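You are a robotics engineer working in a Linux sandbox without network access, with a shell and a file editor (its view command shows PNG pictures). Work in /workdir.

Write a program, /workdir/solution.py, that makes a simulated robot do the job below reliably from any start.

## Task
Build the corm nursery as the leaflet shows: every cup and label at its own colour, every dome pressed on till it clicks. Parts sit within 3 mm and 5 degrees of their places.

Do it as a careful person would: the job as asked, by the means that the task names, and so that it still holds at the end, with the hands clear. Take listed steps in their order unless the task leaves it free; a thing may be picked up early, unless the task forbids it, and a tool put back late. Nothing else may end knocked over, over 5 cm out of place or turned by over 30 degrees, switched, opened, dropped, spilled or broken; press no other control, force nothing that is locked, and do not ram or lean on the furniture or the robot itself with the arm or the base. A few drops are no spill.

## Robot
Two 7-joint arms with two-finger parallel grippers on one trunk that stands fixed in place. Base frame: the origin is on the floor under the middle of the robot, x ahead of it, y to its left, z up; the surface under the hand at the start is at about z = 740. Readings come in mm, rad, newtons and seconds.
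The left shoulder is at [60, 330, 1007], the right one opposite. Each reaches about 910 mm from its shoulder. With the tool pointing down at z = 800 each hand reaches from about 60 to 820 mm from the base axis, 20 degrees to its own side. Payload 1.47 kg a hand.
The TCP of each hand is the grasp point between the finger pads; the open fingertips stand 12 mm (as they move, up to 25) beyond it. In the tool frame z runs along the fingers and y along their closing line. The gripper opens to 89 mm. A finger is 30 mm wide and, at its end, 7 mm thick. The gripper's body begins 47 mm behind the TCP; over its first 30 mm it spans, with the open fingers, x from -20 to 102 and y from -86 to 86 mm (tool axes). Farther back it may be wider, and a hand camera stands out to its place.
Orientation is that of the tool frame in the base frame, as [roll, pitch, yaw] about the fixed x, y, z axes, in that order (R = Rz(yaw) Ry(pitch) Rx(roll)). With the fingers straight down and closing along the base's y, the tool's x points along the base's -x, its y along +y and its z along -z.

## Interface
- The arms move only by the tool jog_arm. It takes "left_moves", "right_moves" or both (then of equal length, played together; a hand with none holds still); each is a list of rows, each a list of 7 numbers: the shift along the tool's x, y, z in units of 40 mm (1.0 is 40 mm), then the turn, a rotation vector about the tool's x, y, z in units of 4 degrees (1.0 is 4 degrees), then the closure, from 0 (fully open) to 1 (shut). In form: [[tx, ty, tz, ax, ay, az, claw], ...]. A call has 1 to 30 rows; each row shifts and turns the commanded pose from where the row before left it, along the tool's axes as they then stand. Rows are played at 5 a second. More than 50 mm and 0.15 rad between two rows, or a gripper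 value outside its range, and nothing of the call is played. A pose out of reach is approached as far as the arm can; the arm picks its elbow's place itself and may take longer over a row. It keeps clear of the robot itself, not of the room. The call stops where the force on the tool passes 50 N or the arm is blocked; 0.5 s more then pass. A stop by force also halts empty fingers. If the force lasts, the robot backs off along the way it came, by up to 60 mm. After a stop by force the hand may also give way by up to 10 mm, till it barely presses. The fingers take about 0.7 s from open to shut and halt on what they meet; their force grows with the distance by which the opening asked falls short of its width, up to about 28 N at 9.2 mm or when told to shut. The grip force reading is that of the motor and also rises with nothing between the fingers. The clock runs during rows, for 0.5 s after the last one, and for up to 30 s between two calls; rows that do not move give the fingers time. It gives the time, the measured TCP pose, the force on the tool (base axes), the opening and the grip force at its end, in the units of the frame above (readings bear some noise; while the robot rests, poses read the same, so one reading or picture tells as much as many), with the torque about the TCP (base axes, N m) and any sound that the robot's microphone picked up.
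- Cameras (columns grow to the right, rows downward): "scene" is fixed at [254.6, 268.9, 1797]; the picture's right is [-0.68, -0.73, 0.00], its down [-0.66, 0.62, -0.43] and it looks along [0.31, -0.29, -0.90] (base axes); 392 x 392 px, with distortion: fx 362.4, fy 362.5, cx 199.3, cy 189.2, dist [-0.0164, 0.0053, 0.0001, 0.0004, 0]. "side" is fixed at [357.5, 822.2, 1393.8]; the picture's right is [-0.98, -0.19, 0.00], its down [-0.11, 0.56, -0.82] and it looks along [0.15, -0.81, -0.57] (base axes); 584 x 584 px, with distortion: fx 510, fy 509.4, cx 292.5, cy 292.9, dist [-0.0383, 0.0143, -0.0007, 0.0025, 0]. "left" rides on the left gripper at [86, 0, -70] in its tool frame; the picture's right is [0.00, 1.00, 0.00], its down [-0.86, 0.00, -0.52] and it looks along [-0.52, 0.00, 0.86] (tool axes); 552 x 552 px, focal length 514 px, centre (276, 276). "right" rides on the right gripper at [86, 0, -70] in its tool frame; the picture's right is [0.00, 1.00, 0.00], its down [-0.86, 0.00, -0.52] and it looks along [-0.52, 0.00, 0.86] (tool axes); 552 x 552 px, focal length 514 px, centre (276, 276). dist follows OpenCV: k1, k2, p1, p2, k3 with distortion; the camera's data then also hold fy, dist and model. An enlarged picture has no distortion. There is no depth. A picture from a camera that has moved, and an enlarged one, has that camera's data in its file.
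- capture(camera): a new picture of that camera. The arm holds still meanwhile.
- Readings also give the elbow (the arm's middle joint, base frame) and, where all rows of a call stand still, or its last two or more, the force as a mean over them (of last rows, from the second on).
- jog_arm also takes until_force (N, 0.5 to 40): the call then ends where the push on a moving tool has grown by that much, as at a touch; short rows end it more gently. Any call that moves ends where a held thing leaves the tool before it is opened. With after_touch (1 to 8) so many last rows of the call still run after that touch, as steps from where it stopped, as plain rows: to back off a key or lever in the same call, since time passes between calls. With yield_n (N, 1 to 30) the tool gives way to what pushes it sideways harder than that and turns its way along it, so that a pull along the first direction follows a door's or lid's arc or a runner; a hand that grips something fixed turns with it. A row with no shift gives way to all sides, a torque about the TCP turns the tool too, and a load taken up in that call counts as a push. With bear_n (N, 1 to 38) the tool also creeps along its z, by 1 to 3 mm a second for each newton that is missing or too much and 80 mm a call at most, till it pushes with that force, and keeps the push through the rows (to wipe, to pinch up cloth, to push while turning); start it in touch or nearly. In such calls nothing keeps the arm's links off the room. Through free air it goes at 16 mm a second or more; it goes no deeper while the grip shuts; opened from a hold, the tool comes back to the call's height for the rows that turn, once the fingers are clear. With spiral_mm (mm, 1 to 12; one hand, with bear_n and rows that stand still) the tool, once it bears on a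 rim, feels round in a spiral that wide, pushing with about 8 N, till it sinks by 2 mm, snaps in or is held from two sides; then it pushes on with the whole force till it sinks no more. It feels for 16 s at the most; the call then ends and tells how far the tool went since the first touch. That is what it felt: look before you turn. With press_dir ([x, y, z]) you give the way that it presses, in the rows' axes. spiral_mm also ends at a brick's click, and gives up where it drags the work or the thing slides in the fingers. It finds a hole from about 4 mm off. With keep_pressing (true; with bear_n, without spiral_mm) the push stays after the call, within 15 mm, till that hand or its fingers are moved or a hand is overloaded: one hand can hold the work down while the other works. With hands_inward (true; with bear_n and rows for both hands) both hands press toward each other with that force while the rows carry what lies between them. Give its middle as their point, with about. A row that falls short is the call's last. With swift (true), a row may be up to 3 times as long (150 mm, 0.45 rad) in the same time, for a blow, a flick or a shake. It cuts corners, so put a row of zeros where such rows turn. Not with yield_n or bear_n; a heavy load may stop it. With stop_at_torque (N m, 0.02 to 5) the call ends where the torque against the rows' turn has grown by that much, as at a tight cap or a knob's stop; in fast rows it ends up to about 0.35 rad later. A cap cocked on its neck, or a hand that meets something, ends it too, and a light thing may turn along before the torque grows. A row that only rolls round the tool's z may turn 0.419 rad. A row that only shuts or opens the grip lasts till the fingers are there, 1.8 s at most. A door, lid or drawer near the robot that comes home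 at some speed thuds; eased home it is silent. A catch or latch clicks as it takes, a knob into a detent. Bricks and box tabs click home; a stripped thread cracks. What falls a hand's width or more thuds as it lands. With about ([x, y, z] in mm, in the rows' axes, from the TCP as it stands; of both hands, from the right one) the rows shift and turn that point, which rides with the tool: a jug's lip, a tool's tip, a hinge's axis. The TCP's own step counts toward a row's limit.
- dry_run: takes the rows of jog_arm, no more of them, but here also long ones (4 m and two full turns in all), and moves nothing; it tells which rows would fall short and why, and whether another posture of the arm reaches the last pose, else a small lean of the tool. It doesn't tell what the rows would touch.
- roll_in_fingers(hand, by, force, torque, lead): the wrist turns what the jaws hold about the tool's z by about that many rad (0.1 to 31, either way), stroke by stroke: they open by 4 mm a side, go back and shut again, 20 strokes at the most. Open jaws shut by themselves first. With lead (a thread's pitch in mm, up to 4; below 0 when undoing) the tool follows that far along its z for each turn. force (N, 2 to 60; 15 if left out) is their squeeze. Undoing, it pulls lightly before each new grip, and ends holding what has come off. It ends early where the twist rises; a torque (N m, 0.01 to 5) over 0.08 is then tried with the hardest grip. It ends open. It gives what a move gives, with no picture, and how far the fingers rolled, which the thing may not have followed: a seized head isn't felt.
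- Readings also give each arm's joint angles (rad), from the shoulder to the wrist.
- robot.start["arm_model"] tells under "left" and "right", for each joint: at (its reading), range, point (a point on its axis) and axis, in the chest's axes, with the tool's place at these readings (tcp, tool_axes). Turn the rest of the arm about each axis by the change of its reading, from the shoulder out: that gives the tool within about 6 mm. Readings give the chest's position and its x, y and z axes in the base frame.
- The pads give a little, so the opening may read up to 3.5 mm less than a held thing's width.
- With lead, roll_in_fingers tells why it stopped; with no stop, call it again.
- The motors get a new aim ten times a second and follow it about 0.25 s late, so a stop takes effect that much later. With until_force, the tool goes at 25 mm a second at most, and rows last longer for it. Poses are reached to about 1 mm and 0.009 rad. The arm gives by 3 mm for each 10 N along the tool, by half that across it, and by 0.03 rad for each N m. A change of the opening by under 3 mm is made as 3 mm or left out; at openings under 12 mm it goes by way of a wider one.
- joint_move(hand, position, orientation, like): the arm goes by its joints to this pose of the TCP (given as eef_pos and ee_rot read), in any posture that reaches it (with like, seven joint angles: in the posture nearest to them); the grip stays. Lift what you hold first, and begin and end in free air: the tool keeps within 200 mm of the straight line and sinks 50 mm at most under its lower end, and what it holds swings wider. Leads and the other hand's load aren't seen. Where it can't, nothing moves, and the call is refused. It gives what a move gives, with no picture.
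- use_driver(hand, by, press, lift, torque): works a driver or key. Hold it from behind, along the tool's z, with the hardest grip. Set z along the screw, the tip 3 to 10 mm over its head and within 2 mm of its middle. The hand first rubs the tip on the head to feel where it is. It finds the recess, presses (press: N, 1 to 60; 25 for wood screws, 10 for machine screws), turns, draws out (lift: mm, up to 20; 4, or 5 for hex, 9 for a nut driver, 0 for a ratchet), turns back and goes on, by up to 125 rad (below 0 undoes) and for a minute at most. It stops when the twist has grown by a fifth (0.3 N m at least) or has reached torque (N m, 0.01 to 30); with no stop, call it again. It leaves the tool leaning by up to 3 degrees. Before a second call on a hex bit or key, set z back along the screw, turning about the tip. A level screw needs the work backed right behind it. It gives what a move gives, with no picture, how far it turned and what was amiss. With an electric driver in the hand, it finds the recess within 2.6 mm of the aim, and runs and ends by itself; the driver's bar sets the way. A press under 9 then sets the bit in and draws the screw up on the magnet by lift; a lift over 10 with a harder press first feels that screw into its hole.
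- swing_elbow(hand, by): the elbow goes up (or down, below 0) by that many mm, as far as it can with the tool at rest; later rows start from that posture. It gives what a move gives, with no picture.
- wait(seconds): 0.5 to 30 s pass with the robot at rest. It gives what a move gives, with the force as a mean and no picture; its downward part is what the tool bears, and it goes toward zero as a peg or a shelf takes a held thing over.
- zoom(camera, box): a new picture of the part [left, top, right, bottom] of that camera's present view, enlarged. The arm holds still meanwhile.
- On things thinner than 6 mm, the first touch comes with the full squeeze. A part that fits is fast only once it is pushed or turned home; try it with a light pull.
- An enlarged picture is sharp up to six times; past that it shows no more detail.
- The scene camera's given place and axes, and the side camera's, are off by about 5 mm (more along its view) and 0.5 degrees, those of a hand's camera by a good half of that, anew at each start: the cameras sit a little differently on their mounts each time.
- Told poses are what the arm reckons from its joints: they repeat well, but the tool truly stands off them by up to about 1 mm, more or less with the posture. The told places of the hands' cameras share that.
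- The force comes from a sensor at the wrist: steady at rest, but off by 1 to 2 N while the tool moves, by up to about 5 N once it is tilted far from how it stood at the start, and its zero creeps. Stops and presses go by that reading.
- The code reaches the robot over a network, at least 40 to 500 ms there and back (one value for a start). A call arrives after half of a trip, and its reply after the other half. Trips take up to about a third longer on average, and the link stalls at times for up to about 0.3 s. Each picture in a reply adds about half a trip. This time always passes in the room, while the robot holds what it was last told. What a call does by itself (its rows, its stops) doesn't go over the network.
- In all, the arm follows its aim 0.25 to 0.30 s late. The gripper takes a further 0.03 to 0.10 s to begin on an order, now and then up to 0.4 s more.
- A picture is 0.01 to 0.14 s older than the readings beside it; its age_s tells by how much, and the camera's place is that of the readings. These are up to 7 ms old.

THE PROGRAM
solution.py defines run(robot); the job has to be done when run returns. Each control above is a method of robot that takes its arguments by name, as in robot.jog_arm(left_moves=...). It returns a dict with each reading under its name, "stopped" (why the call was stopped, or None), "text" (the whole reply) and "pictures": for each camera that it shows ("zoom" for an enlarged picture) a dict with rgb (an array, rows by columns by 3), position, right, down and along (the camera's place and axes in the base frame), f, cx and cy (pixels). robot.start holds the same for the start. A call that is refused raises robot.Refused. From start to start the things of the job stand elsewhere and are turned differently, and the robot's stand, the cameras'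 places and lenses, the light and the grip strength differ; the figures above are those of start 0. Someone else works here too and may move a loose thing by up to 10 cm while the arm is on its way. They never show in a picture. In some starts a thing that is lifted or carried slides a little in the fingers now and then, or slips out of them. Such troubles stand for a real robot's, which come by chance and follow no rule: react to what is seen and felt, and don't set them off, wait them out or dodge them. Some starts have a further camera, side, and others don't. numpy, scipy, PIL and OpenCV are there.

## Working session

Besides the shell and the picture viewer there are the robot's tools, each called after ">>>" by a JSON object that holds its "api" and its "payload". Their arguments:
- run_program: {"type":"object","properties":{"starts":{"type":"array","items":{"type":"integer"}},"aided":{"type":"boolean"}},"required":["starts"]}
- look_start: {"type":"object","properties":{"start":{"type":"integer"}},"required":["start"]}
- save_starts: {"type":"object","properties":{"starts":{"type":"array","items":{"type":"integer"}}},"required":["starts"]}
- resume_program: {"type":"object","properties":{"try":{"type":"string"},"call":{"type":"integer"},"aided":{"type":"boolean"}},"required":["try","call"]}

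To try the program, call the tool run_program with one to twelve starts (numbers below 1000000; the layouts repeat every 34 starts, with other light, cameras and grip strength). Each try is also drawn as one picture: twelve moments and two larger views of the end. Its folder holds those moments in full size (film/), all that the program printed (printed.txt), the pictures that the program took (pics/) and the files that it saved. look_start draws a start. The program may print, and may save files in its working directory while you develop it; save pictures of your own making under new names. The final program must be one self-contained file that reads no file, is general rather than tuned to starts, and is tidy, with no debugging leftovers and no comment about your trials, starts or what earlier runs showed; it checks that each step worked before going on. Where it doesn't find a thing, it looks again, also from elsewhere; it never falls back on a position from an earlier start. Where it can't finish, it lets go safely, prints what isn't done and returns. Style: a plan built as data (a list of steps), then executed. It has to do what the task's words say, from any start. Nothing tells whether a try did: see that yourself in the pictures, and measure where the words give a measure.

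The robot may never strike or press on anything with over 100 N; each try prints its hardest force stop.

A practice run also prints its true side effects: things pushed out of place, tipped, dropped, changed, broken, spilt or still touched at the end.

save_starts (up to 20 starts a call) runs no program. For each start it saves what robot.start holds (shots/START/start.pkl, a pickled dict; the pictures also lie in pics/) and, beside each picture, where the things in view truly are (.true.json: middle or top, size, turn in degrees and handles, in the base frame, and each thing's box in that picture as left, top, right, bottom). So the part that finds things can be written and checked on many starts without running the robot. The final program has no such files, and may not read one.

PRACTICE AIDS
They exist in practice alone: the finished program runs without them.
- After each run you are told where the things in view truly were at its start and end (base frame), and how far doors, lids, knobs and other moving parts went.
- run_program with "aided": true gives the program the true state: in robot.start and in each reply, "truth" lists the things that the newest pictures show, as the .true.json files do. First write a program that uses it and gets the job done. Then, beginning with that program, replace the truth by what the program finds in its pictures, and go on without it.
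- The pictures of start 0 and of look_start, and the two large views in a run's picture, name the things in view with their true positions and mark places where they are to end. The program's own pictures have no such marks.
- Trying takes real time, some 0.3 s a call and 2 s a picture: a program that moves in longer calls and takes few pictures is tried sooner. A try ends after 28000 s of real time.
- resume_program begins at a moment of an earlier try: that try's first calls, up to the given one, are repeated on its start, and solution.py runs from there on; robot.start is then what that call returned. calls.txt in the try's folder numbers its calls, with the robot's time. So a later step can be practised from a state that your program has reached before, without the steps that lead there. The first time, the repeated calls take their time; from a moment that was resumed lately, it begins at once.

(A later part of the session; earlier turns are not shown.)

>>> {"api": "run_program", "payload": {"starts": [44,45,49,51]}}

```text
start 44: the program ran to its end; ended at 2463 s after 774 calls; force stops 0; side effects: none; picture: runs/019_start44/film.png
truly, at the start (base frame, mm): nursery base middle [470.0, -42.0, 750.0], turned 180.0 degrees; deck leg middle [428.0, -292.0, 760.0], turned -77.0 degrees; deck leg middle [492.0, -298.0, 760.0], turned -4.0 degrees; deck leg middle [469.0, -351.0, 760.0], turned -25.0 degrees; deck leg middle [458.0, -236.0, 760.0], turned 151.0 degrees; cup deck middle [772.0, -50.0, 754.0], turned -90.0 degrees; white corm cup middle [384.0, 115.0, 776.0], turned -103.0 degrees; white corm cup middle [531.0, 183.0, 776.0], turned 3.0 degrees; white corm cup middle [770.0, 179.0, 776.0], turned 147.0 degrees;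 white name label middle [627.0, 335.0, 787.0], turned -81.0 degrees; purple corm cup middle [473.0, 316.0, 776.0], turned 133.0 degrees; purple corm cup middle [551.0, 96.0, 776.0], turned 16.0 degrees; purple corm cup middle [693.0, 180.0, 776.0], turned -86.0 degrees; purple name label middle [687.0, 345.0, 787.0], turned -81.0 degrees; clear dome middle [569.0, -235.0, 767.0], turned 90.0 degrees; clear dome middle [662.0, -252.0, 767.0], turned 104.0 degrees
truly, at the end (base frame, mm): nursery base middle [471.0, -42.0, 750.0], turned 180.0 degrees; deck leg middle [350.0, 12.0, 766.0], turned -57.0 degrees; deck leg middle [350.0, -96.0, 766.0], turned 30.0 degrees; deck leg middle [592.0, -96.0, 766.0], turned 11.0 degrees; deck leg middle [592.0, 12.0, 766.0], turned 42.0 degrees; cup deck middle [472.0, -42.0, 791.0], turned 0.0 degrees; white corm cup middle [492.0, -79.0, 789.0], turned 87.0 degrees; white corm cup middle [422.0, -78.0, 789.0], turned 13.0 degrees; white corm cup middle [562.0, -79.0, 789.0], turned 126.0 degrees; white name label middle [627.0, 335.0, 787.0], turned -81.0 degrees; purple corm cup middle [542.0, 6.0, 817.0], turned 169.0 degrees; purple corm cup middle [492.0, -6.0, 789.0], turned 46.0 degrees; purple corm cup middle [422.0, -7.0, 789.0], turned -126.0 degrees; purple name label middle [687.0, 345.0, 787.0], turned -81.0 degrees; clear dome middle [569.0, -235.0, 767.0], turned 90.0 degrees; clear dome middle [662.0, -252.0, 767.0], turned 104.0 degrees
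leg 1 on its peg: test drop
leg 2 on its peg: test drop
leg 2 on its peg: no hand gets both to a leg and to its seat
leg 2 on its peg: the left arm was stopped: stopped in row 22 (left hand): the held thing left the tool; the commanded pose is now the measured one
leg 3 on its peg: test drop
white cup 2 in its ring: test drop
purple cup 3 in its ring: test drop
purple cup 3 in its ring: a cup wasn't found
purple cup 3 in its ring: a cup wasn't found
purple cup 3 in its ring: a cup wasn't found
purple cup 3 in its ring: a cup wasn't found
purple cup 3 in its ring: a cup wasn't found
purple cup 3 in its ring: a cup wasn't found
purple cup 3 in its ring: a cup wasn't found
Not done: purple cup 3 in its ring; dome on white cup 1; dome on white cup 2; dome on white cup 3; dome on purple cup 1; dome on purple cup 2; dome on purple cup 3; white label in its socket; purple label in its socket; look over the finished nursery

start 45: the program ran to its end; ended at 1974 s after 678 calls; force stops 0; side effects: cn label white is still touched; picture: runs/019_start45/film.png
truly, at the start (base frame, mm): nursery base middle [433.0, -64.0, 750.0], turned 178.0 degrees; deck leg middle [629.0, -297.0, 760.0], turned 19.0 degrees; deck leg middle [644.0, -212.0, 760.0], turned -102.0 degrees; deck leg middle [401.0, -279.0, 760.0], turned -75.0 degrees; deck leg middle [738.0, -370.0, 760.0], turned -65.0 degrees; cup deck middle [722.0, 0.0, 754.0], turned -90.0 degrees; white corm cup middle [482.0, 158.0, 776.0], turned 4.0 degrees; white corm cup middle [595.0, 343.0, 776.0], turned 173.0 degrees; white corm cup middle [682.0, 250.0, 776.0], turned 109.0 degrees; white name label middle [487.0, 416.0, 787.0], turned -84.0 degrees; purple corm cup middle [387.0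, 229.0, 776.0], turned 169.0 degrees; purple corm cup middle [561.0, 205.0, 776.0], turned -60.0 degrees; purple corm cup middle [832.0, 333.0, 776.0], turned 43.0 degrees; purple name label middle [547.0, 423.0, 787.0], turned -84.0 degrees; clear dome middle [472.0, -239.0, 767.0], turned -105.0 degrees; clear dome middle [583.0, -197.0, 767.0], turned 75.0 degrees
truly, at the end (base frame, mm): nursery base middle [434.0, -64.0, 750.0], turned 178.0 degrees; deck leg middle [315.0, -5.0, 766.0], turned 29.0 degrees; deck leg middle [311.0, -113.0, 766.0], turned -118.0 degrees; deck leg middle [553.0, -122.0, 766.0], turned -55.0 degrees; deck leg middle [557.0, -14.0, 766.0], turned -39.0 degrees; cup deck middle [435.0, -63.0, 791.0], turned 178.0 degrees; white corm cup middle [347.0, -22.0, 789.0], turned -13.0 degrees; white corm cup middle [486.0, -29.0, 789.0], turned -149.0 degrees; white corm cup middle [417.0, -26.0, 789.0], turned 79.0 degrees; white name label middle [454.0, 590.0, 1128.0], turned 110.0 degrees; purple corm cup middle [414.0, -98.0, 789.0], turned -178.0 degrees; purple corm cup middle [483.0, -101.0, 789.0], turned -81.0 degrees; purple corm cup middle [344.0, -95.0, 789.0], turned 84.0 degrees; purple name label middle [547.0, 422.0, 787.0], turned -84.0 degrees; clear dome middle [483.0, -101.0, 822.0], turned -97.0 degrees; clear dome middle [347.0, -22.0, 822.0], turned 84.0 degrees
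leg 1 on its peg: test drop
leg 1 on its peg: no hand gets both to a leg and to its seat
leg 2 on its peg: test drop
purple cup 1 in its ring: test drop
purple cup 1 in its ring: the left arm fell short
dome on white cup 1: test drop
white label in its socket: the label isn't where it was
white label in its socket: test drop
white label in its socket: the hand can't bring the label to its stand
white label in its socket: the hand can't bring the label to its stand
white label in its socket: the hand can't bring the label to its stand
white label in its socket: the hand can't bring the label to its stand
white label in its socket: the hand can't bring the label to its stand
white label in its socket: the hand can't bring the label to its stand
while clearing the hands: the hand can't bring the label to its stand
Not done: white label in its socket; purple label in its socket; look over the finished nursery

start 49: the program ran to its end; ended at 516 s after 197 calls; force stops 0; side effects: cn leg1 is still touched; picture: runs/019_start49/film.png
truly, at the start (base frame, mm): nursery base middle [544.0, -88.0, 750.0], turned -95.0 degrees; deck leg middle [674.0, -275.0, 760.0], turned -134.0 degrees; deck leg middle [657.0, -334.0, 760.0], turned 160.0 degrees; deck leg middle [774.0, -487.0, 760.0], turned -49.0 degrees; deck leg middle [420.0, -215.0, 760.0], turned 164.0 degrees; cup deck middle [722.0, -100.0, 754.0], turned -90.0 degrees; white corm cup middle [391.0, 72.0, 776.0], turned 124.0 degrees; white corm cup middle [630.0, 181.0, 776.0], turned 14.0 degrees; white corm cup middle [754.0, 113.0, 776.0], turned 35.0 degrees; white name label middle [538.0, 301.0, 787.0], turned -83.0 degrees; purple corm cup middle [513.0, 143.0, 776.0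], turned -145.0 degrees; purple corm cup middle [594.0, 105.0, 776.0], turned -99.0 degrees; purple corm cup middle [738.0, 235.0, 776.0], turned -1.0 degrees; purple name label middle [598.0, 307.0, 787.0], turned -83.0 degrees; clear dome middle [503.0, -298.0, 767.0], turned -30.0 degrees; clear dome middle [590.0, -302.0, 767.0], turned 84.0 degrees
truly, at the end (base frame, mm): nursery base middle [543.0, -88.0, 750.0], turned -95.0 degrees; deck leg middle [607.0, 29.0, 766.0], turned -109.0 degrees; deck leg middle [531.0, -52.0, 1129.0], turned 164.0 degrees; deck leg middle [587.0, -213.0, 766.0], turned -53.0 degrees; deck leg middle [480.0, -204.0, 766.0], turned 168.0 degrees; cup deck middle [722.0, -100.0, 754.0], turned -90.0 degrees; white corm cup middle [391.0, 72.0, 776.0], turned 124.0 degrees; white corm cup middle [630.0, 181.0, 776.0], turned 14.0 degrees; white corm cup middle [754.0, 113.0, 776.0], turned 35.0 degrees; white name label middle [538.0, 301.0, 787.0], turned -83.0 degrees; purple corm cup middle [513.0, 143.0, 776.0], turned -145.0 degrees; purple corm cup middle [594.0, 105.0, 776.0], turned -99.0 degrees; purple corm cup middle [738.0, 235.0, 776.0], turned -1.0 degrees; purple name label middle [598.0, 307.0, 787.0], turned -83.0 degrees; clear dome middle [503.0, -298.0, 767.0], turned -30.0 degrees; clear dome middle [590.0, -302.0, 767.0], turned 84.0 degrees
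leg 4 on its peg: test drop
leg 4 on its peg: the right arm was stopped: stopped in row 16 (right hand): the held thing left the tool; the commanded pose is now the measured one
leg 4 on its peg: it found no way there; nothing moved
leg 4 on its peg: it found no way there; nothing moved
leg 4 on its peg: the left arm fell short
leg 4 on its peg: the left arm fell short
leg 4 on its peg: the left arm fell short
leg 4 on its peg: the left arm fell short
while clearing the hands: the left arm fell short
while clearing the hands: it found no way there; nothing moved
Not done: leg 4 on its peg; deck on the legs; white cup 1 in its ring; white cup 2 in its ring; white cup 3 in its ring; purple cup 1 in its ring; purple cup 2 in its ring; purple cup 3 in its ring; dome on white cup 1; dome on white cup 2; dome on white cup 3; dome on purple cup 1; dome on purple cup 2; dome on purple cup 3; white label in its socket; purple label in its socket; look over the finished nursery

start 51: the program ran to its end; ended at 1540 s after 561 calls; force stops 0; side effects: none; picture: runs/019_start51/film.png
truly, at the start (base frame, mm): nursery base middle [542.0, 93.0, 750.0], turned -93.0 degrees; deck leg middle [430.0, -101.0, 760.0], turned -168.0 degrees; deck leg middle [810.0, -223.0, 760.0], turned -167.0 degrees; deck leg middle [430.0, -152.0, 760.0], turned -101.0 degrees; deck leg middle [804.0, -183.0, 760.0], turned 162.0 degrees; cup deck middle [709.0, 107.0, 754.0], turned -88.0 degrees; white corm cup middle [516.0, 289.0, 776.0], turned -64.0 degrees; white corm cup middle [626.0, 402.0, 776.0], turned 118.0 degrees; white corm cup middle [721.0, 310.0, 776.0], turned -73.0 degrees; white name label middle [460.0, 486.0, 787.0], turned -117.0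 degrees; purple corm cup middle [405.0, 292.0, 776.0], turned 173.0 degrees; purple corm cup middle [630.0, 320.0, 776.0], turned -168.0 degrees; purple corm cup middle [674.0, 510.0, 776.0], turned 146.0 degrees; purple name label middle [513.0, 458.0, 787.0], turned -117.0 degrees; clear dome middle [524.0, -191.0, 767.0], turned -9.0 degrees; clear dome middle [556.0, -101.0, 767.0], turned 95.0 degrees
truly, at the end (base frame, mm): nursery base middle [542.0, 93.0, 750.0], turned -93.0 degrees; deck leg middle [494.0, 217.0, 766.0], turned 134.0 degrees; deck leg middle [590.0, -30.0, 766.0], turned -160.0 degrees; deck leg middle [602.0, 211.0, 766.0], turned -54.0 degrees; deck leg middle [482.0, -25.0, 766.0], turned 150.0 degrees; cup deck middle [543.0, 94.0, 791.0], turned -93.0 degrees; white corm cup middle [509.0, 145.0, 789.0], turned 4.0 degrees; white corm cup middle [503.0, 5.0, 789.0], turned -155.0 degrees; white corm cup middle [506.0, 76.0, 789.0], turned -16.0 degrees; white name label middle [460.0, 486.0, 787.0], turned -117.0 degrees; purple corm cup middle [582.0, 142.0, 789.0], turned -160.0 degrees; purple corm cup middle [567.0, 25.0, 817.0], turned 148.0 degrees; purple corm cup middle [578.0, 71.0, 789.0], turned 103.0 degrees; purple name label middle [513.0, 458.0, 787.0], turned -117.0 degrees; clear dome middle [524.0, -191.0, 767.0], turned -9.0 degrees; clear dome middle [556.0, -101.0, 767.0], turned 95.0 degrees
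leg 1 on its peg: test drop
leg 1 on its peg: the left arm fell short
deck on the legs: the right arm was stopped: stopped in row 4 (right hand): the held thing left the tool; the commanded pose is now the measured one
purple cup 3 in its ring: the cup slipped out of the fingers
purple cup 3 in its ring: a cup wasn't found
purple cup 3 in its ring: a cup wasn't found
purple cup 3 in its ring: a cup wasn't found
purple cup 3 in its ring: a cup wasn't found
purple cup 3 in its ring: a cup wasn't found
purple cup 3 in its ring: a cup wasn't found
purple cup 3 in its ring: a cup wasn't found
Not done: purple cup 3 in its ring; dome on white cup 1; dome on white cup 2; dome on white cup 3; dome on purple cup 1; dome on purple cup 2; dome on purple cup 3; white label in its socket; purple label in its socket; look over the finished nursery
```

```bash
cd /workdir; f(){ grep -v "^    t[0-9]* [0-9]*r \(unti\|bear\| (.*op [0-9.]* $\)" $1 | cut -c1-${2:-230}; }; echo == 49; f runs/019_start49/dbg.txt | grep -m1 -A200 "DROP" | grep -v "  look\|^base\|fit v[0-9]*+ \(base\|leg (.*lean 0\)" | head -48; echo == 51;  f runs/019_start51/dbg.txt 330 | grep -m1 -B8 -A3 "fell short"; echo == 45; f runs/019_start45/dbg.txt 330| grep -m1 -B8 -A3 "fell short"
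```

```text
== 49
DROP leg at (628.7 -275.8 804.1 yaw 5.4 lean 0.1)
!! put: test drop
empty_hands 
scan 
take_stock 
inspect 
choose_way ['leg 4 on its peg']
  right cost 3.6 (655.4 -330.5 740.0 yaw -0.0 lean 0.0) pick (651.2 -327.0 781.6 yaw -40.0 lean 20.0) direct
pick 
    fit v38 leg (655.3 -330.5 740.0 yaw -0.0 lean 0.0) d [-0.1 -0.  -0. ] r [ 0.  0. -0.] m 0.91
put 
    t356 22r  (495.1 5.5 844.4 yaw -26.8 lean 20.0) off [ 20.2 -43.5  29.4] F [0.2, -0.5, -0.1] op 0.0 ['stopped in row 16 (right hand): the held thing left the tool; the commanded pose is now the measured one'][1.3 0.4 -0.6 2.0 -
!! put: the right arm was stopped: stopped in row 16 (right hand): the held thing left the tool; the commanded pose is now the measured one
empty_hands 
scan 
take_stock 
inspect 
posture right [2.7 0.6 -2.3 1.9 0.3 1.3 0.4] -> [-0.5 0.1 -0.1 1.4 0.0 1.7 -0.2]
search ['leg']
   hints [(530, -60, 762, 0.67), (600, 52, 747, 0.14), (776, 22, 747, 0.19)]
   hints [(530, -60, 765, 0.69), (602, -214, 750, 0.24), (654, -24, 747, 0.18)]
   pose from [530. -60. 765.] 7s
choose_way ['leg 4 on its peg']
  left cost 3.8 (528.7 -58.4 745.6 yaw -24.7 lean 0.0) pick (523.3 -58.9 787.2 yaw 5.3 lean 20.0) direct
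pick 
    fit v55 leg (529.0 -59.0 745.6 yaw -24.7 lean 0.0) d [ 0.3 -0.  -0. ] r [ 0.  0. -0.] m 0.79
put 
empty_hands 
set_down 
empty_hands 
    t504 4r  (524.7 -58.9 1129.0 yaw 5.1 lean 20.3) off [  0.6   0.5 -21.8] F [-0.4, -0.3, 0.0] op 16.1 ['left hand out of reach, approached as far as the arm can: row 1 (row 1: joint 1 at its end (1 is at the shoulder); short by 
    t505 3r  (525.7 -57.0 1133.0 yaw 5.3 lean 20.2) off [  1.6   2.4 -17.8] F [-0.1, -0.2, 0.0] op 16.1 ['left hand out of reach, approached as far as the arm can: row 1 (row 1: joint 1 at its end (1 is at the shoulder); short by 
!! empty_hands: the left arm fell short
empty_hands 
    t506 4r  (525.6 -57.2 1135.1 yaw 5.7 lean 20.4) off [ -0.1  -0.2 -32.9] F [-0.1, 0.0, 0.4] op 16.1 ['left hand out of reach, approached as far as the arm can: row 1 (row 1: joint 1 at its end (1 is at the shoulder); short by 1
    t507 4r  (526.0 -56.6 1136.5 yaw 5.6 lean 20.3) off [  0.3   0.4 -31.5] F [0.2, 0.1, 0.1] op 16.1 ['left hand out of reach, approached as far as the arm can: row 1 (row 1: joint 1 at its end (1 is at the shoulder); short by 14
!! empty_hands: the left arm fell short
empty_hands 
    t508 4r  (526.0 -55.2 1139.5 yaw 5.6 lean 20.3) off [  0.    1.4 -32. ] F [0.0, 0.0, 0.4] op 16.1 ['left hand out of reach, approached as far as the arm can: row 1 (row 1: joint 1 at its end (1 is at the shoulder); short by 15
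    t509 4r  (525.6 -55.5 1141.4 yaw 5.7 lean 20.5) off [ -0.4   1.1 -30.1] F [-0.1, -0.1, 0.0] op 16.1 ['left hand out of reach, approached as far as the arm can: row 1 (row 1: joint 1 at its end (1 is at the shoulder); short by 
!! empty_hands: the left arm fell short
empty_hands 
    t510 4r  (526.1 -54.3 1143.5 yaw 5.7 lean 20.5) off [  0.5   1.2 -32.9] F [-0.2, -0.3, 0.0] op 16.1 ['left hand out of reach, approached as far as the arm can: row 1 (row 1: joint 1 at its end (1 is at the shoulder); short by 
    t511 4r  (526.2 -54.2 1145.3 yaw 5.8 lean 20.5) off [  0.6   1.3 -31.1] F [0.2, -0.2, -0.1] op 16.1 ['left hand out of reach, approached as far as the arm can: row 1 (row 1: joint 1 at its end (1 is at the shoulder); short by 
!! empty_hands: the left arm fell short
empty_hands 
    t512 4r  (526.0 -53.8 1147.6 yaw 6.0 lean 20.4) off [ -0.2   0.4 -32.7] F [-0.2, -0.1, 0.4] op 16.1 ['left hand out of reach, approached as far as the arm can: row 1 (row 1: joint 1 at its end (1 is at the shoulder); short by 
    t514 4r  (526.5 -52.3 1150.0 yaw 6.1 lean 20.5) off [  0.3   1.9 -30.3] F [-0.1, -0.2, 0.0] op 16.1 ['left hand out of reach, approached as far as the arm can: row 1 (row 1: joint 1 at its end (1 is at the shoulder); short by 
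== 51
  left cost 4.1 (429.5 -99.7 740.0 yaw 0.0 lean 0.0) pick (427.8 -98.3 779.8 yaw -40.0 lean 8.0) direct
pick 
  look 16 left (428.0 -97.6 824.7 yaw -40.1 lean 8.0) q[0.9 0.4 -0.0 2.0 -0.0 0.6 0.2]
    fit v16 leg (430.3 -100.7 740.0 yaw -0.0 lean 0.0) d [-0.2 -0.  -0. ] r [ 0.  0. -0.] m 0.84
put 
DROP leg at (530.3 -49.1 785.1 yaw 27.1 lean 0.1)
!! put: test drop
empty_hands 
!! empty_hands: the left arm fell short
empty_hands 
scan 
posture left [0.8 0.5 -0.2 1.1 0.0 1.4 0.4] -> [-0.5 0.1 -0.0 1.4 0.0 1.7 -0.2]
== 45
  left cost 0.9 (560.8 204.8 740.0 yaw 0.0 lean 0.0) pick (560.8 204.8 792.1 yaw 0.0 lean 0.0) direct
pick 
  look 84 left (560.8 204.7 836.8 yaw -0.2 lean 0.3) q[-0.3 0.4 0.6 2.0 -0.3 0.8 0.4]
    fit v84 cup (560.1 205.3 740.0 yaw 0.0 lean 0.0) d [-0.1 -0.1  0. ] r [0. 0. 0.] m 0.89
put 
DROP cup at (529.5 109.6 843.4 yaw -13.9 lean 0.2)
!! put: test drop
empty_hands 
!! empty_hands: the left arm fell short
empty_hands 
scan 
posture left [0.5 0.7 0.6 0.7 -0.4 1.7 0.6] -> [-0.6 0.1 -0.0 1.4 0.0 1.7 -0.2]
```

```bash
cd /workdir; grep -n "look\|posture\|^scan\|^pick\|^put" runs/019_start49/dbg.txt | sed -n '1,14p;52,100p' | cut -c1-130; grep -A3 -n "joint_move" runs/019_start49/calls.txt | tail -5
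```

```text
1:posture left [0.5 -0.1 0.0 1.8 0.0 1.4 -2.6] -> [-0.6 0.1 -0.0 1.4 0.0 1.7 -0.2]
3:posture right [1.4 -0.6 -0.8 2.1 -0.4 1.5 -2.4] -> [-0.5 0.1 -0.1 1.4 0.0 1.7 -0.2]
4:scan 
5:  look 0 left (414.1 329.8 1153.0 yaw -0.2 lean 21.1) q[-0.3 -0.7 0.2 2.2 0.2 1.3 -0.2]
6:  look 4 right (413.7 -331.1 1153.6 yaw -0.1 lean 21.3) q[-0.3 -0.7 0.2 2.2 0.2 1.3 -0.2]
8:  look 8 right (733.8 -122.9 926.6 yaw -55.9 lean 11.9) q[0.2 1.0 0.3 0.8 -0.5 1.4 1.5]
9:  look 9 right (678.6 -115.6 924.6 yaw 19.0 lean 33.0) q[-0.3 0.5 0.7 1.9 -0.7 0.3 0.5]
10:  look 10 right (718.6 -76.7 927.7 yaw 93.9 lean 12.0) q[-0.0 1.1 0.9 0.8 -0.6 1.4 -1.1]
11:  look 11 right (744.0 -93.8 927.5 yaw 19.0 lean 11.9) q[-0.0 0.9 0.7 1.0 -0.6 1.2 0.2]
13:  look 12 left (719.5 -39.4 919.2 yaw -90.1 lean 39.0) q[0.2 1.0 0.3 0.9 0.4 1.1 -1.4]
14:  look 13 left (675.3 -72.9 922.3 yaw -33.3 lean 36.0) q[0.8 0.6 -0.2 1.6 0.3 0.3 -0.2]
15:  look 14 left (662.5 -127.4 918.9 yaw 23.6 lean 39.0) q[1.2 1.1 -0.9 0.9 0.2 1.0 1.1]
16:  look 15 left (708.5 -94.0 929.1 yaw -33.1 lean 24.0) q[0.8 0.9 -0.4 1.0 0.4 0.9 -0.2]
23:pick 
149:  look 52 right (505.3 -73.9 890.2 yaw 29.7 lean 27.0) q[0.9 0.0 -0.3 2.4 0.0 0.2 -0.0]
150:  look 53 right (528.2 -55.1 892.7 yaw 104.5 lean 11.9) q[0.7 0.3 -0.2 1.9 0.3 0.9 -1.6]
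151:  look 54 right (558.6 -43.0 889.2 yaw 30.1 lean 0.1) q[0.9 0.5 -0.5 1.7 0.2 1.0 -0.2]
157:pick 
158:  look 55 left (524.5 -59.6 832.1 yaw 5.2 lean 20.3) q[3.0 -0.8 -2.1 1.8 -1.3 1.0 1.6]
163:put 
--
157:157 419.8 s joint_move
158-158 425.1 s jog_arm
159-159 425.4 s capture
160-160 430.6 s jog_arm
```

```bash
cd /workdir; grep -h "look\|posture\|^scan\|^pick\|^put\|^inspect\|^search" runs/019_start49/dbg.txt | sed -n '36,75p' | cut -c1-110; grep -h "^posture" runs/019*/dbg.txt | cut -c1-60 | sed -n '3,30p' | paste - - 
```

```text
inspect 
  look 34 right (569.3 -117.6 1002.1 yaw -48.2 lean 12.1) q[-0.0 0.2 0.6 1.7 -0.4 1.2 1.5]
  look 35 right (493.7 -113.7 998.5 yaw 26.4 lean 35.9) q[0.3 -0.3 0.2 2.5 0.2 0.3 -0.1]
  look 36 right (535.7 -49.9 1002.6 yaw 101.3 lean 12.0) q[0.5 0.2 -0.0 1.7 0.2 1.2 -1.4]
  look 37 right (619.7 -49.9 990.2 yaw 26.6 lean 0.2) q[0.6 0.6 -0.2 1.2 0.1 1.4 -0.1]
pick 
  look 38 right (651.1 -326.7 827.2 yaw -40.0 lean 19.9) q[0.6 0.5 -0.6 2.0 0.1 0.5 0.8]
put 
scan 
  look 40 left (680.6 330.3 1146.8 yaw 0.0 lean 30.0) q[0.9 0.2 -1.0 1.6 0.2 0.9 -0.1]
  look 44 right (680.9 -330.2 1146.7 yaw -0.0 lean 29.9) q[1.1 0.2 -1.2 1.6 0.3 0.9 -0.2]
  look 46 right (415.3 -49.6 1153.7 yaw -0.0 lean 21.2) q[2.7 0.6 -2.3 1.9 0.3 1.3 0.4]
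inspect 
posture right [2.7 0.6 -2.3 1.9 0.3 1.3 0.4] -> [-0.5 0.1 -0.1 1.4 0.0 1.7 -0.2]
  look 47 right (567.5 -116.4 1002.5 yaw -48.2 lean 11.7) q[-0.0 0.2 0.5 1.7 -0.3 1.2 1.5]
  look 48 right (492.1 -113.0 998.4 yaw 26.6 lean 36.0) q[0.3 -0.3 0.2 2.5 0.2 0.3 -0.1]
  look 49 right (534.5 -50.0 1002.3 yaw 101.8 lean 12.0) q[0.5 0.2 -0.1 1.7 0.2 1.2 -1.4]
  look 50 right (618.4 -49.3 989.5 yaw 26.8 lean 0.2) q[0.6 0.6 -0.2 1.2 0.1 1.4 -0.1]
search ['leg']
  look 51 right (533.6 -64.2 893.3 yaw -44.9 lean 11.9) q[1.0 0.3 -0.5 1.9 -0.1 0.9 1.4]
  look 52 right (505.3 -73.9 890.2 yaw 29.7 lean 27.0) q[0.9 0.0 -0.3 2.4 0.0 0.2 -0.0]
  look 53 right (528.2 -55.1 892.7 yaw 104.5 lean 11.9) q[0.7 0.3 -0.2 1.9 0.3 0.9 -1.6]
  look 54 right (558.6 -43.0 889.2 yaw 30.1 lean 0.1) q[0.9 0.5 -0.5 1.7 0.2 1.0 -0.2]
pick 
  look 55 left (524.5 -59.6 832.1 yaw 5.2 lean 20.3) q[3.0 -0.8 -2.1 1.8 -1.3 1.0 1.6]
put 
posture left [2.9 -0.7 -1.8 1.2 -1.1 1.4 0.9] -> [-0.4 0.1 -	posture left [2.3 -0.9 -1.0 2.0 -0.6 1.5 -0.7] -> [-0.5 0.1 
posture left [-1.4 0.6 2.5 2.2 -0.6 1.2 0.8] -> [-0.6 0.1 0.	posture right [2.5 -0.7 -1.4 1.6 -0.5 1.5 -0.8] -> [-0.5 0.1
posture left [-1.8 1.1 2.5 2.1 -0.8 1.7 0.8] -> [-0.6 0.1 0.	posture right [2.5 -0.7 -1.4 1.6 -0.5 1.5 -0.9] -> [-0.5 0.1
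posture right [2.1 -0.2 -2.6 1.4 -0.1 1.7 -0.2] -> [-0.5 0.1	posture right [2.5 -0.3 -1.7 1.7 -0.2 1.4 -1.1] -> [-0.5 0.1
posture left [2.8 -1.1 -1.3 1.3 -1.0 1.8 -0.8] -> [-0.5 0.1 	posture right [2.5 -0.4 -1.6 1.7 -0.3 1.4 -1.0] -> [-0.5 0.1
posture left [2.9 -0.5 -2.1 1.2 -0.8 1.3 0.8] -> [-0.6 0.1 -	posture right [2.5 -0.4 -1.6 1.7 -0.3 1.4 -1.0] -> [-0.5 0.1
posture left [2.8 -0.8 -1.6 1.3 -0.6 1.6 -0.9] -> [-0.5 0.1 	posture left [1.0 -0.2 -0.4 1.9 -0.1 1.4 -2.6] -> [-0.6 0.1 
posture right [1.5 -0.4 -0.9 2.0 -0.3 1.5 -2.4] -> [-0.5 0.1	posture right [-2.5 -0.8 2.0 0.9 0.5 1.7 1.1] -> [-0.6 0.1 -
posture left [2.8 -0.8 -1.7 1.2 -1.2 1.5 0.9] -> [-0.5 0.1 -	posture left [-1.9 -0.7 2.2 0.9 0.5 1.7 -0.2] -> [-0.6 0.1 0
posture left [0.5 0.7 0.6 0.7 -0.4 1.7 0.6] -> [-0.6 0.1 -0.	posture right [2.8 -0.7 -1.7 1.2 -1.1 1.4 0.9] -> [-0.5 0.1 
posture right [2.3 -0.8 -1.2 1.8 -0.6 1.5 -0.7] -> [-0.5 0.1	posture right [2.3 -0.7 -1.3 1.8 -0.5 1.4 -0.8] -> [-0.5 0.1
posture left [2.8 -0.8 -1.6 1.2 -1.2 1.5 0.9] -> [-0.6 0.1 -	posture left [0.5 -0.1 0.0 1.8 0.0 1.4 -2.6] -> [-0.6 0.1 -0
posture right [1.4 -0.6 -0.8 2.1 -0.4 1.5 -2.4] -> [-0.5 0.1	posture right [2.7 0.6 -2.3 1.9 0.3 1.3 0.4] -> [-0.5 0.1 -0
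posture left [1.2 -0.5 -1.0 1.9 -0.4 1.5 -2.8] -> [-0.5 0.1 	posture right [0.6 -0.1 -0.1 1.8 -0.0 1.4 -2.6] -> [-0.6 0.1
```

```bash
cd /workdir; f(){ grep -v "^    t[0-9]* [0-9]*r \(unti\|bear\| (.*op [0-9.]* $\)" $1 | cut -c1-${2:-200}; }; echo == 45; grep -A70 "DROP label" runs/019_start45/dbg.txt | grep -v "  look\|^base\|fit v[0-9]*+ \(deck\|cup\|dome\)" | head -24 | cut -c1-200; echo == 44; f runs/019_start44/dbg.txt | grep -A80 "DROP cup" | grep -A22 -m1 "search \['cup', 'purple" | grep -v "  look"; echo == 51; grep -B7 -A1 "slipped out" runs/019_start51/dbg.txt | cut -c1-220;  f runs/019_start51/dbg.txt | grep -A22 -m1 "search \['cup', 'purple" | grep -v "  look"
```

```text
== 45
DROP label at (500.2 234.6 867.7 yaw 129.1 lean 0.5)
    t1808 3r  (499.6 233.9 950.7 yaw -51.2 lean 0.2) off [ 0.3 -0.   0.1] F [-0.8, -0.6, 2.3] op 0.0 
!! put: test drop
empty_hands 
    t1810 3r  (499.6 233.9 950.7 yaw -51.2 lean 0.2) off [ 0.3 -0.   0.1] F [-1.0, -0.8, 2.3] op 8.2 
scan 
    t1828 3r  (670.4 50.1 1146.2 yaw 0.0 lean 30.1) off [-0.1  0.1 -0.1] F [-0.7, -1.3, 2.4] op 88.7 
posture left [2.8 -0.8 -1.6 1.2 -1.2 1.5 0.9] -> [-0.6 0.1 -0.0 1.4 -0.0 1.7 -0.2]
    t1840 3r  (415.0 50.2 1153.5 yaw 0.1 lean 21.3) off [ 0.2  0.2 -0.3] F [-1.2, -0.5, 2.2] op 88.7 
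take_stock 
inspect 
search ['label', 'white']
   hints [(446, 248, 742, 0.76), (170, -514, 742, 0.31), (626, -508, 745, 0.3)]
   hints [(448, 248, 742, 0.68)]
   pose from [448. 248. 742.] 13s
    fit v175+ label (499.0 280.8 741.1 yaw -56.5 lean 89.5) d [51.  32.8 -0.9] r [ 81.9 -43.3 -44.8] m 0.87
choose_way ['white label in its socket']
  left cost 68.0 (499.0 280.8 741.1 yaw -56.5 lean 89.5) pick (443.4 243.7 765.2 yaw -146.5 lean 0.9) DETOUR rel 90 low 52 gap 18 aside 0.0
pick 
    fit v179 label (499.1 280.7 741.1 yaw -56.5 lean 89.5) d [ 0.1 -0.1 -0. ] r [ 0. -0.  0.] m 0.98
    t1948 3r  (443.8 243.5 810.3 yaw -146.4 lean 0.8) off [ 0.4 -0.1  0.1] F [-1.3, -0.6, 2.7] op 61.5 
    t1950 8r unti5.0 (443.4 243.0 773.7 yaw -146.4 lean 0.8) off [-0.2 -0.5  0.5] F [-0.9, -0.3, 2.1] op 61.5 
    t1954 10r unti3.0 (443.4 243.5 761.3 yaw -146.4 lean 0.8) off [-0.2 -0.   2.1] F [-1.6, -0.5, 2.8] op 61.5 ['touch']
    t1956 3r  (444.3 243.1 764.1 yaw -146.5 lean 0.8) off [ 0.9 -0.4  2.8] F [-3.0, 0.4, 10.3] op 43.9 
== 44
search ['cup', 'purple']
   hints [(532, 6, 762, 0.32)]
   hints [(528, 16, 765, 0.34)]
   pose from [528.  16. 765.] 19s
    fit v156+ cup (528.3 5.0 761.0 yaw 10.8 lean 17.7) d [  0.3 -11.   -4. ] r [-1.7 17.7 10.7] m 0.36
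!! search: a cup wasn't found
empty_hands 
scan 
take_stock 
base 472,-42 0.86; stand 662,340 0.85; dome 754,-245 0.72; dome 598,-357 0.70; dome 727,-385 0.69; dome 570,-234 0.67; dome 662,-252 0.65; dome 874,-333 0.57; labelw 631,333 0.42; labelp 689,342 0.32
inspect 
posture right [2.5 -0.3 -1.7 1.7 -0.2 1.4 -1.1] -> [-0.5 0.1 -0.1 1.4 0.0 1.7 -0.2]
    fit v168+ deck (471.7 -42.3 777.0 yaw 0.1 lean 0.0) d [0.5 0.  0. ] r [-0.  -0.  -0.1] m 0.84
== 51
  look 80 left (631.3 319.3 836.9 yaw -0.3 lean 0.2) q[0.0 0.5 0.0 1.8 -0.0 0.9 0.0]
    fit v80 cup (630.2 319.9 740.0 yaw -0.0 lean 0.0) d [-0.  -0.1 -0. ] r [ 0.  0. -0.] m 0.92
    t719 3r  (631.3 319.3 837.0 yaw -0.3 lean 0.2) off [ 1.1 -0.6 -0. ] F [0.1, 0.5, 0.4] op 68.0 
    t722 9r unti5.0 (630.7 319.9 792.2 yaw -0.3 lean 0.1) off [0.1 0.3 0.1] F [0.1, 0.6, 0.3] op 68.0 
    t724 3r  (630.6 319.9 792.5 yaw -0.3 lean 0.2) off [-0.   0.3  0.4] F [0.1, 0.6, 0.3] op 49.2 
put 
  look 81 left (559.0 17.8 892.1 yaw -42.7 lean 0.2) q[0.3 0.5 0.3 1.6 -0.1 1.1 -0.1]
!! put: the cup slipped out of the fingers
empty_hands 
search ['cup', 'purple']
   hints [(566, 36, 762, 0.27)]
   hints [(554, 36, 762, 0.34)]
   pose from [554.  36. 762.] 17s
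    fit v94+ cup (555.7 14.8 763.3 yaw 46.8 lean 19.4) d [  1.7 -21.2   1.3] r [-7.9 18.3 46.3] m 0.35
!! search: a cup wasn't found
empty_hands 
scan 
take_stock 
base 543,94 0.83; stand 487,473 0.82; dome 611,-216 0.69; dome 708,-206 0.68; dome 304,-145 0.66; dome 524,-191 0.58; dome 556,-101 0.53; dome 631,-108 0.50; labelw 460,487 0.64; labelp 513,459 0.71
inspect 
    fit v106+ deck (543.0 93.6 777.0 yaw -92.7 lean 0.0) d [-0.4  0.1  0. ] r [ 0. -0.  0.] m 0.81
    fit v106+ deck (543.0 93.6 777.1 yaw -92.7 lean 0.1) d [0.  0.  0.1] r [-0.  -0.1  0. ] m 0.81
```

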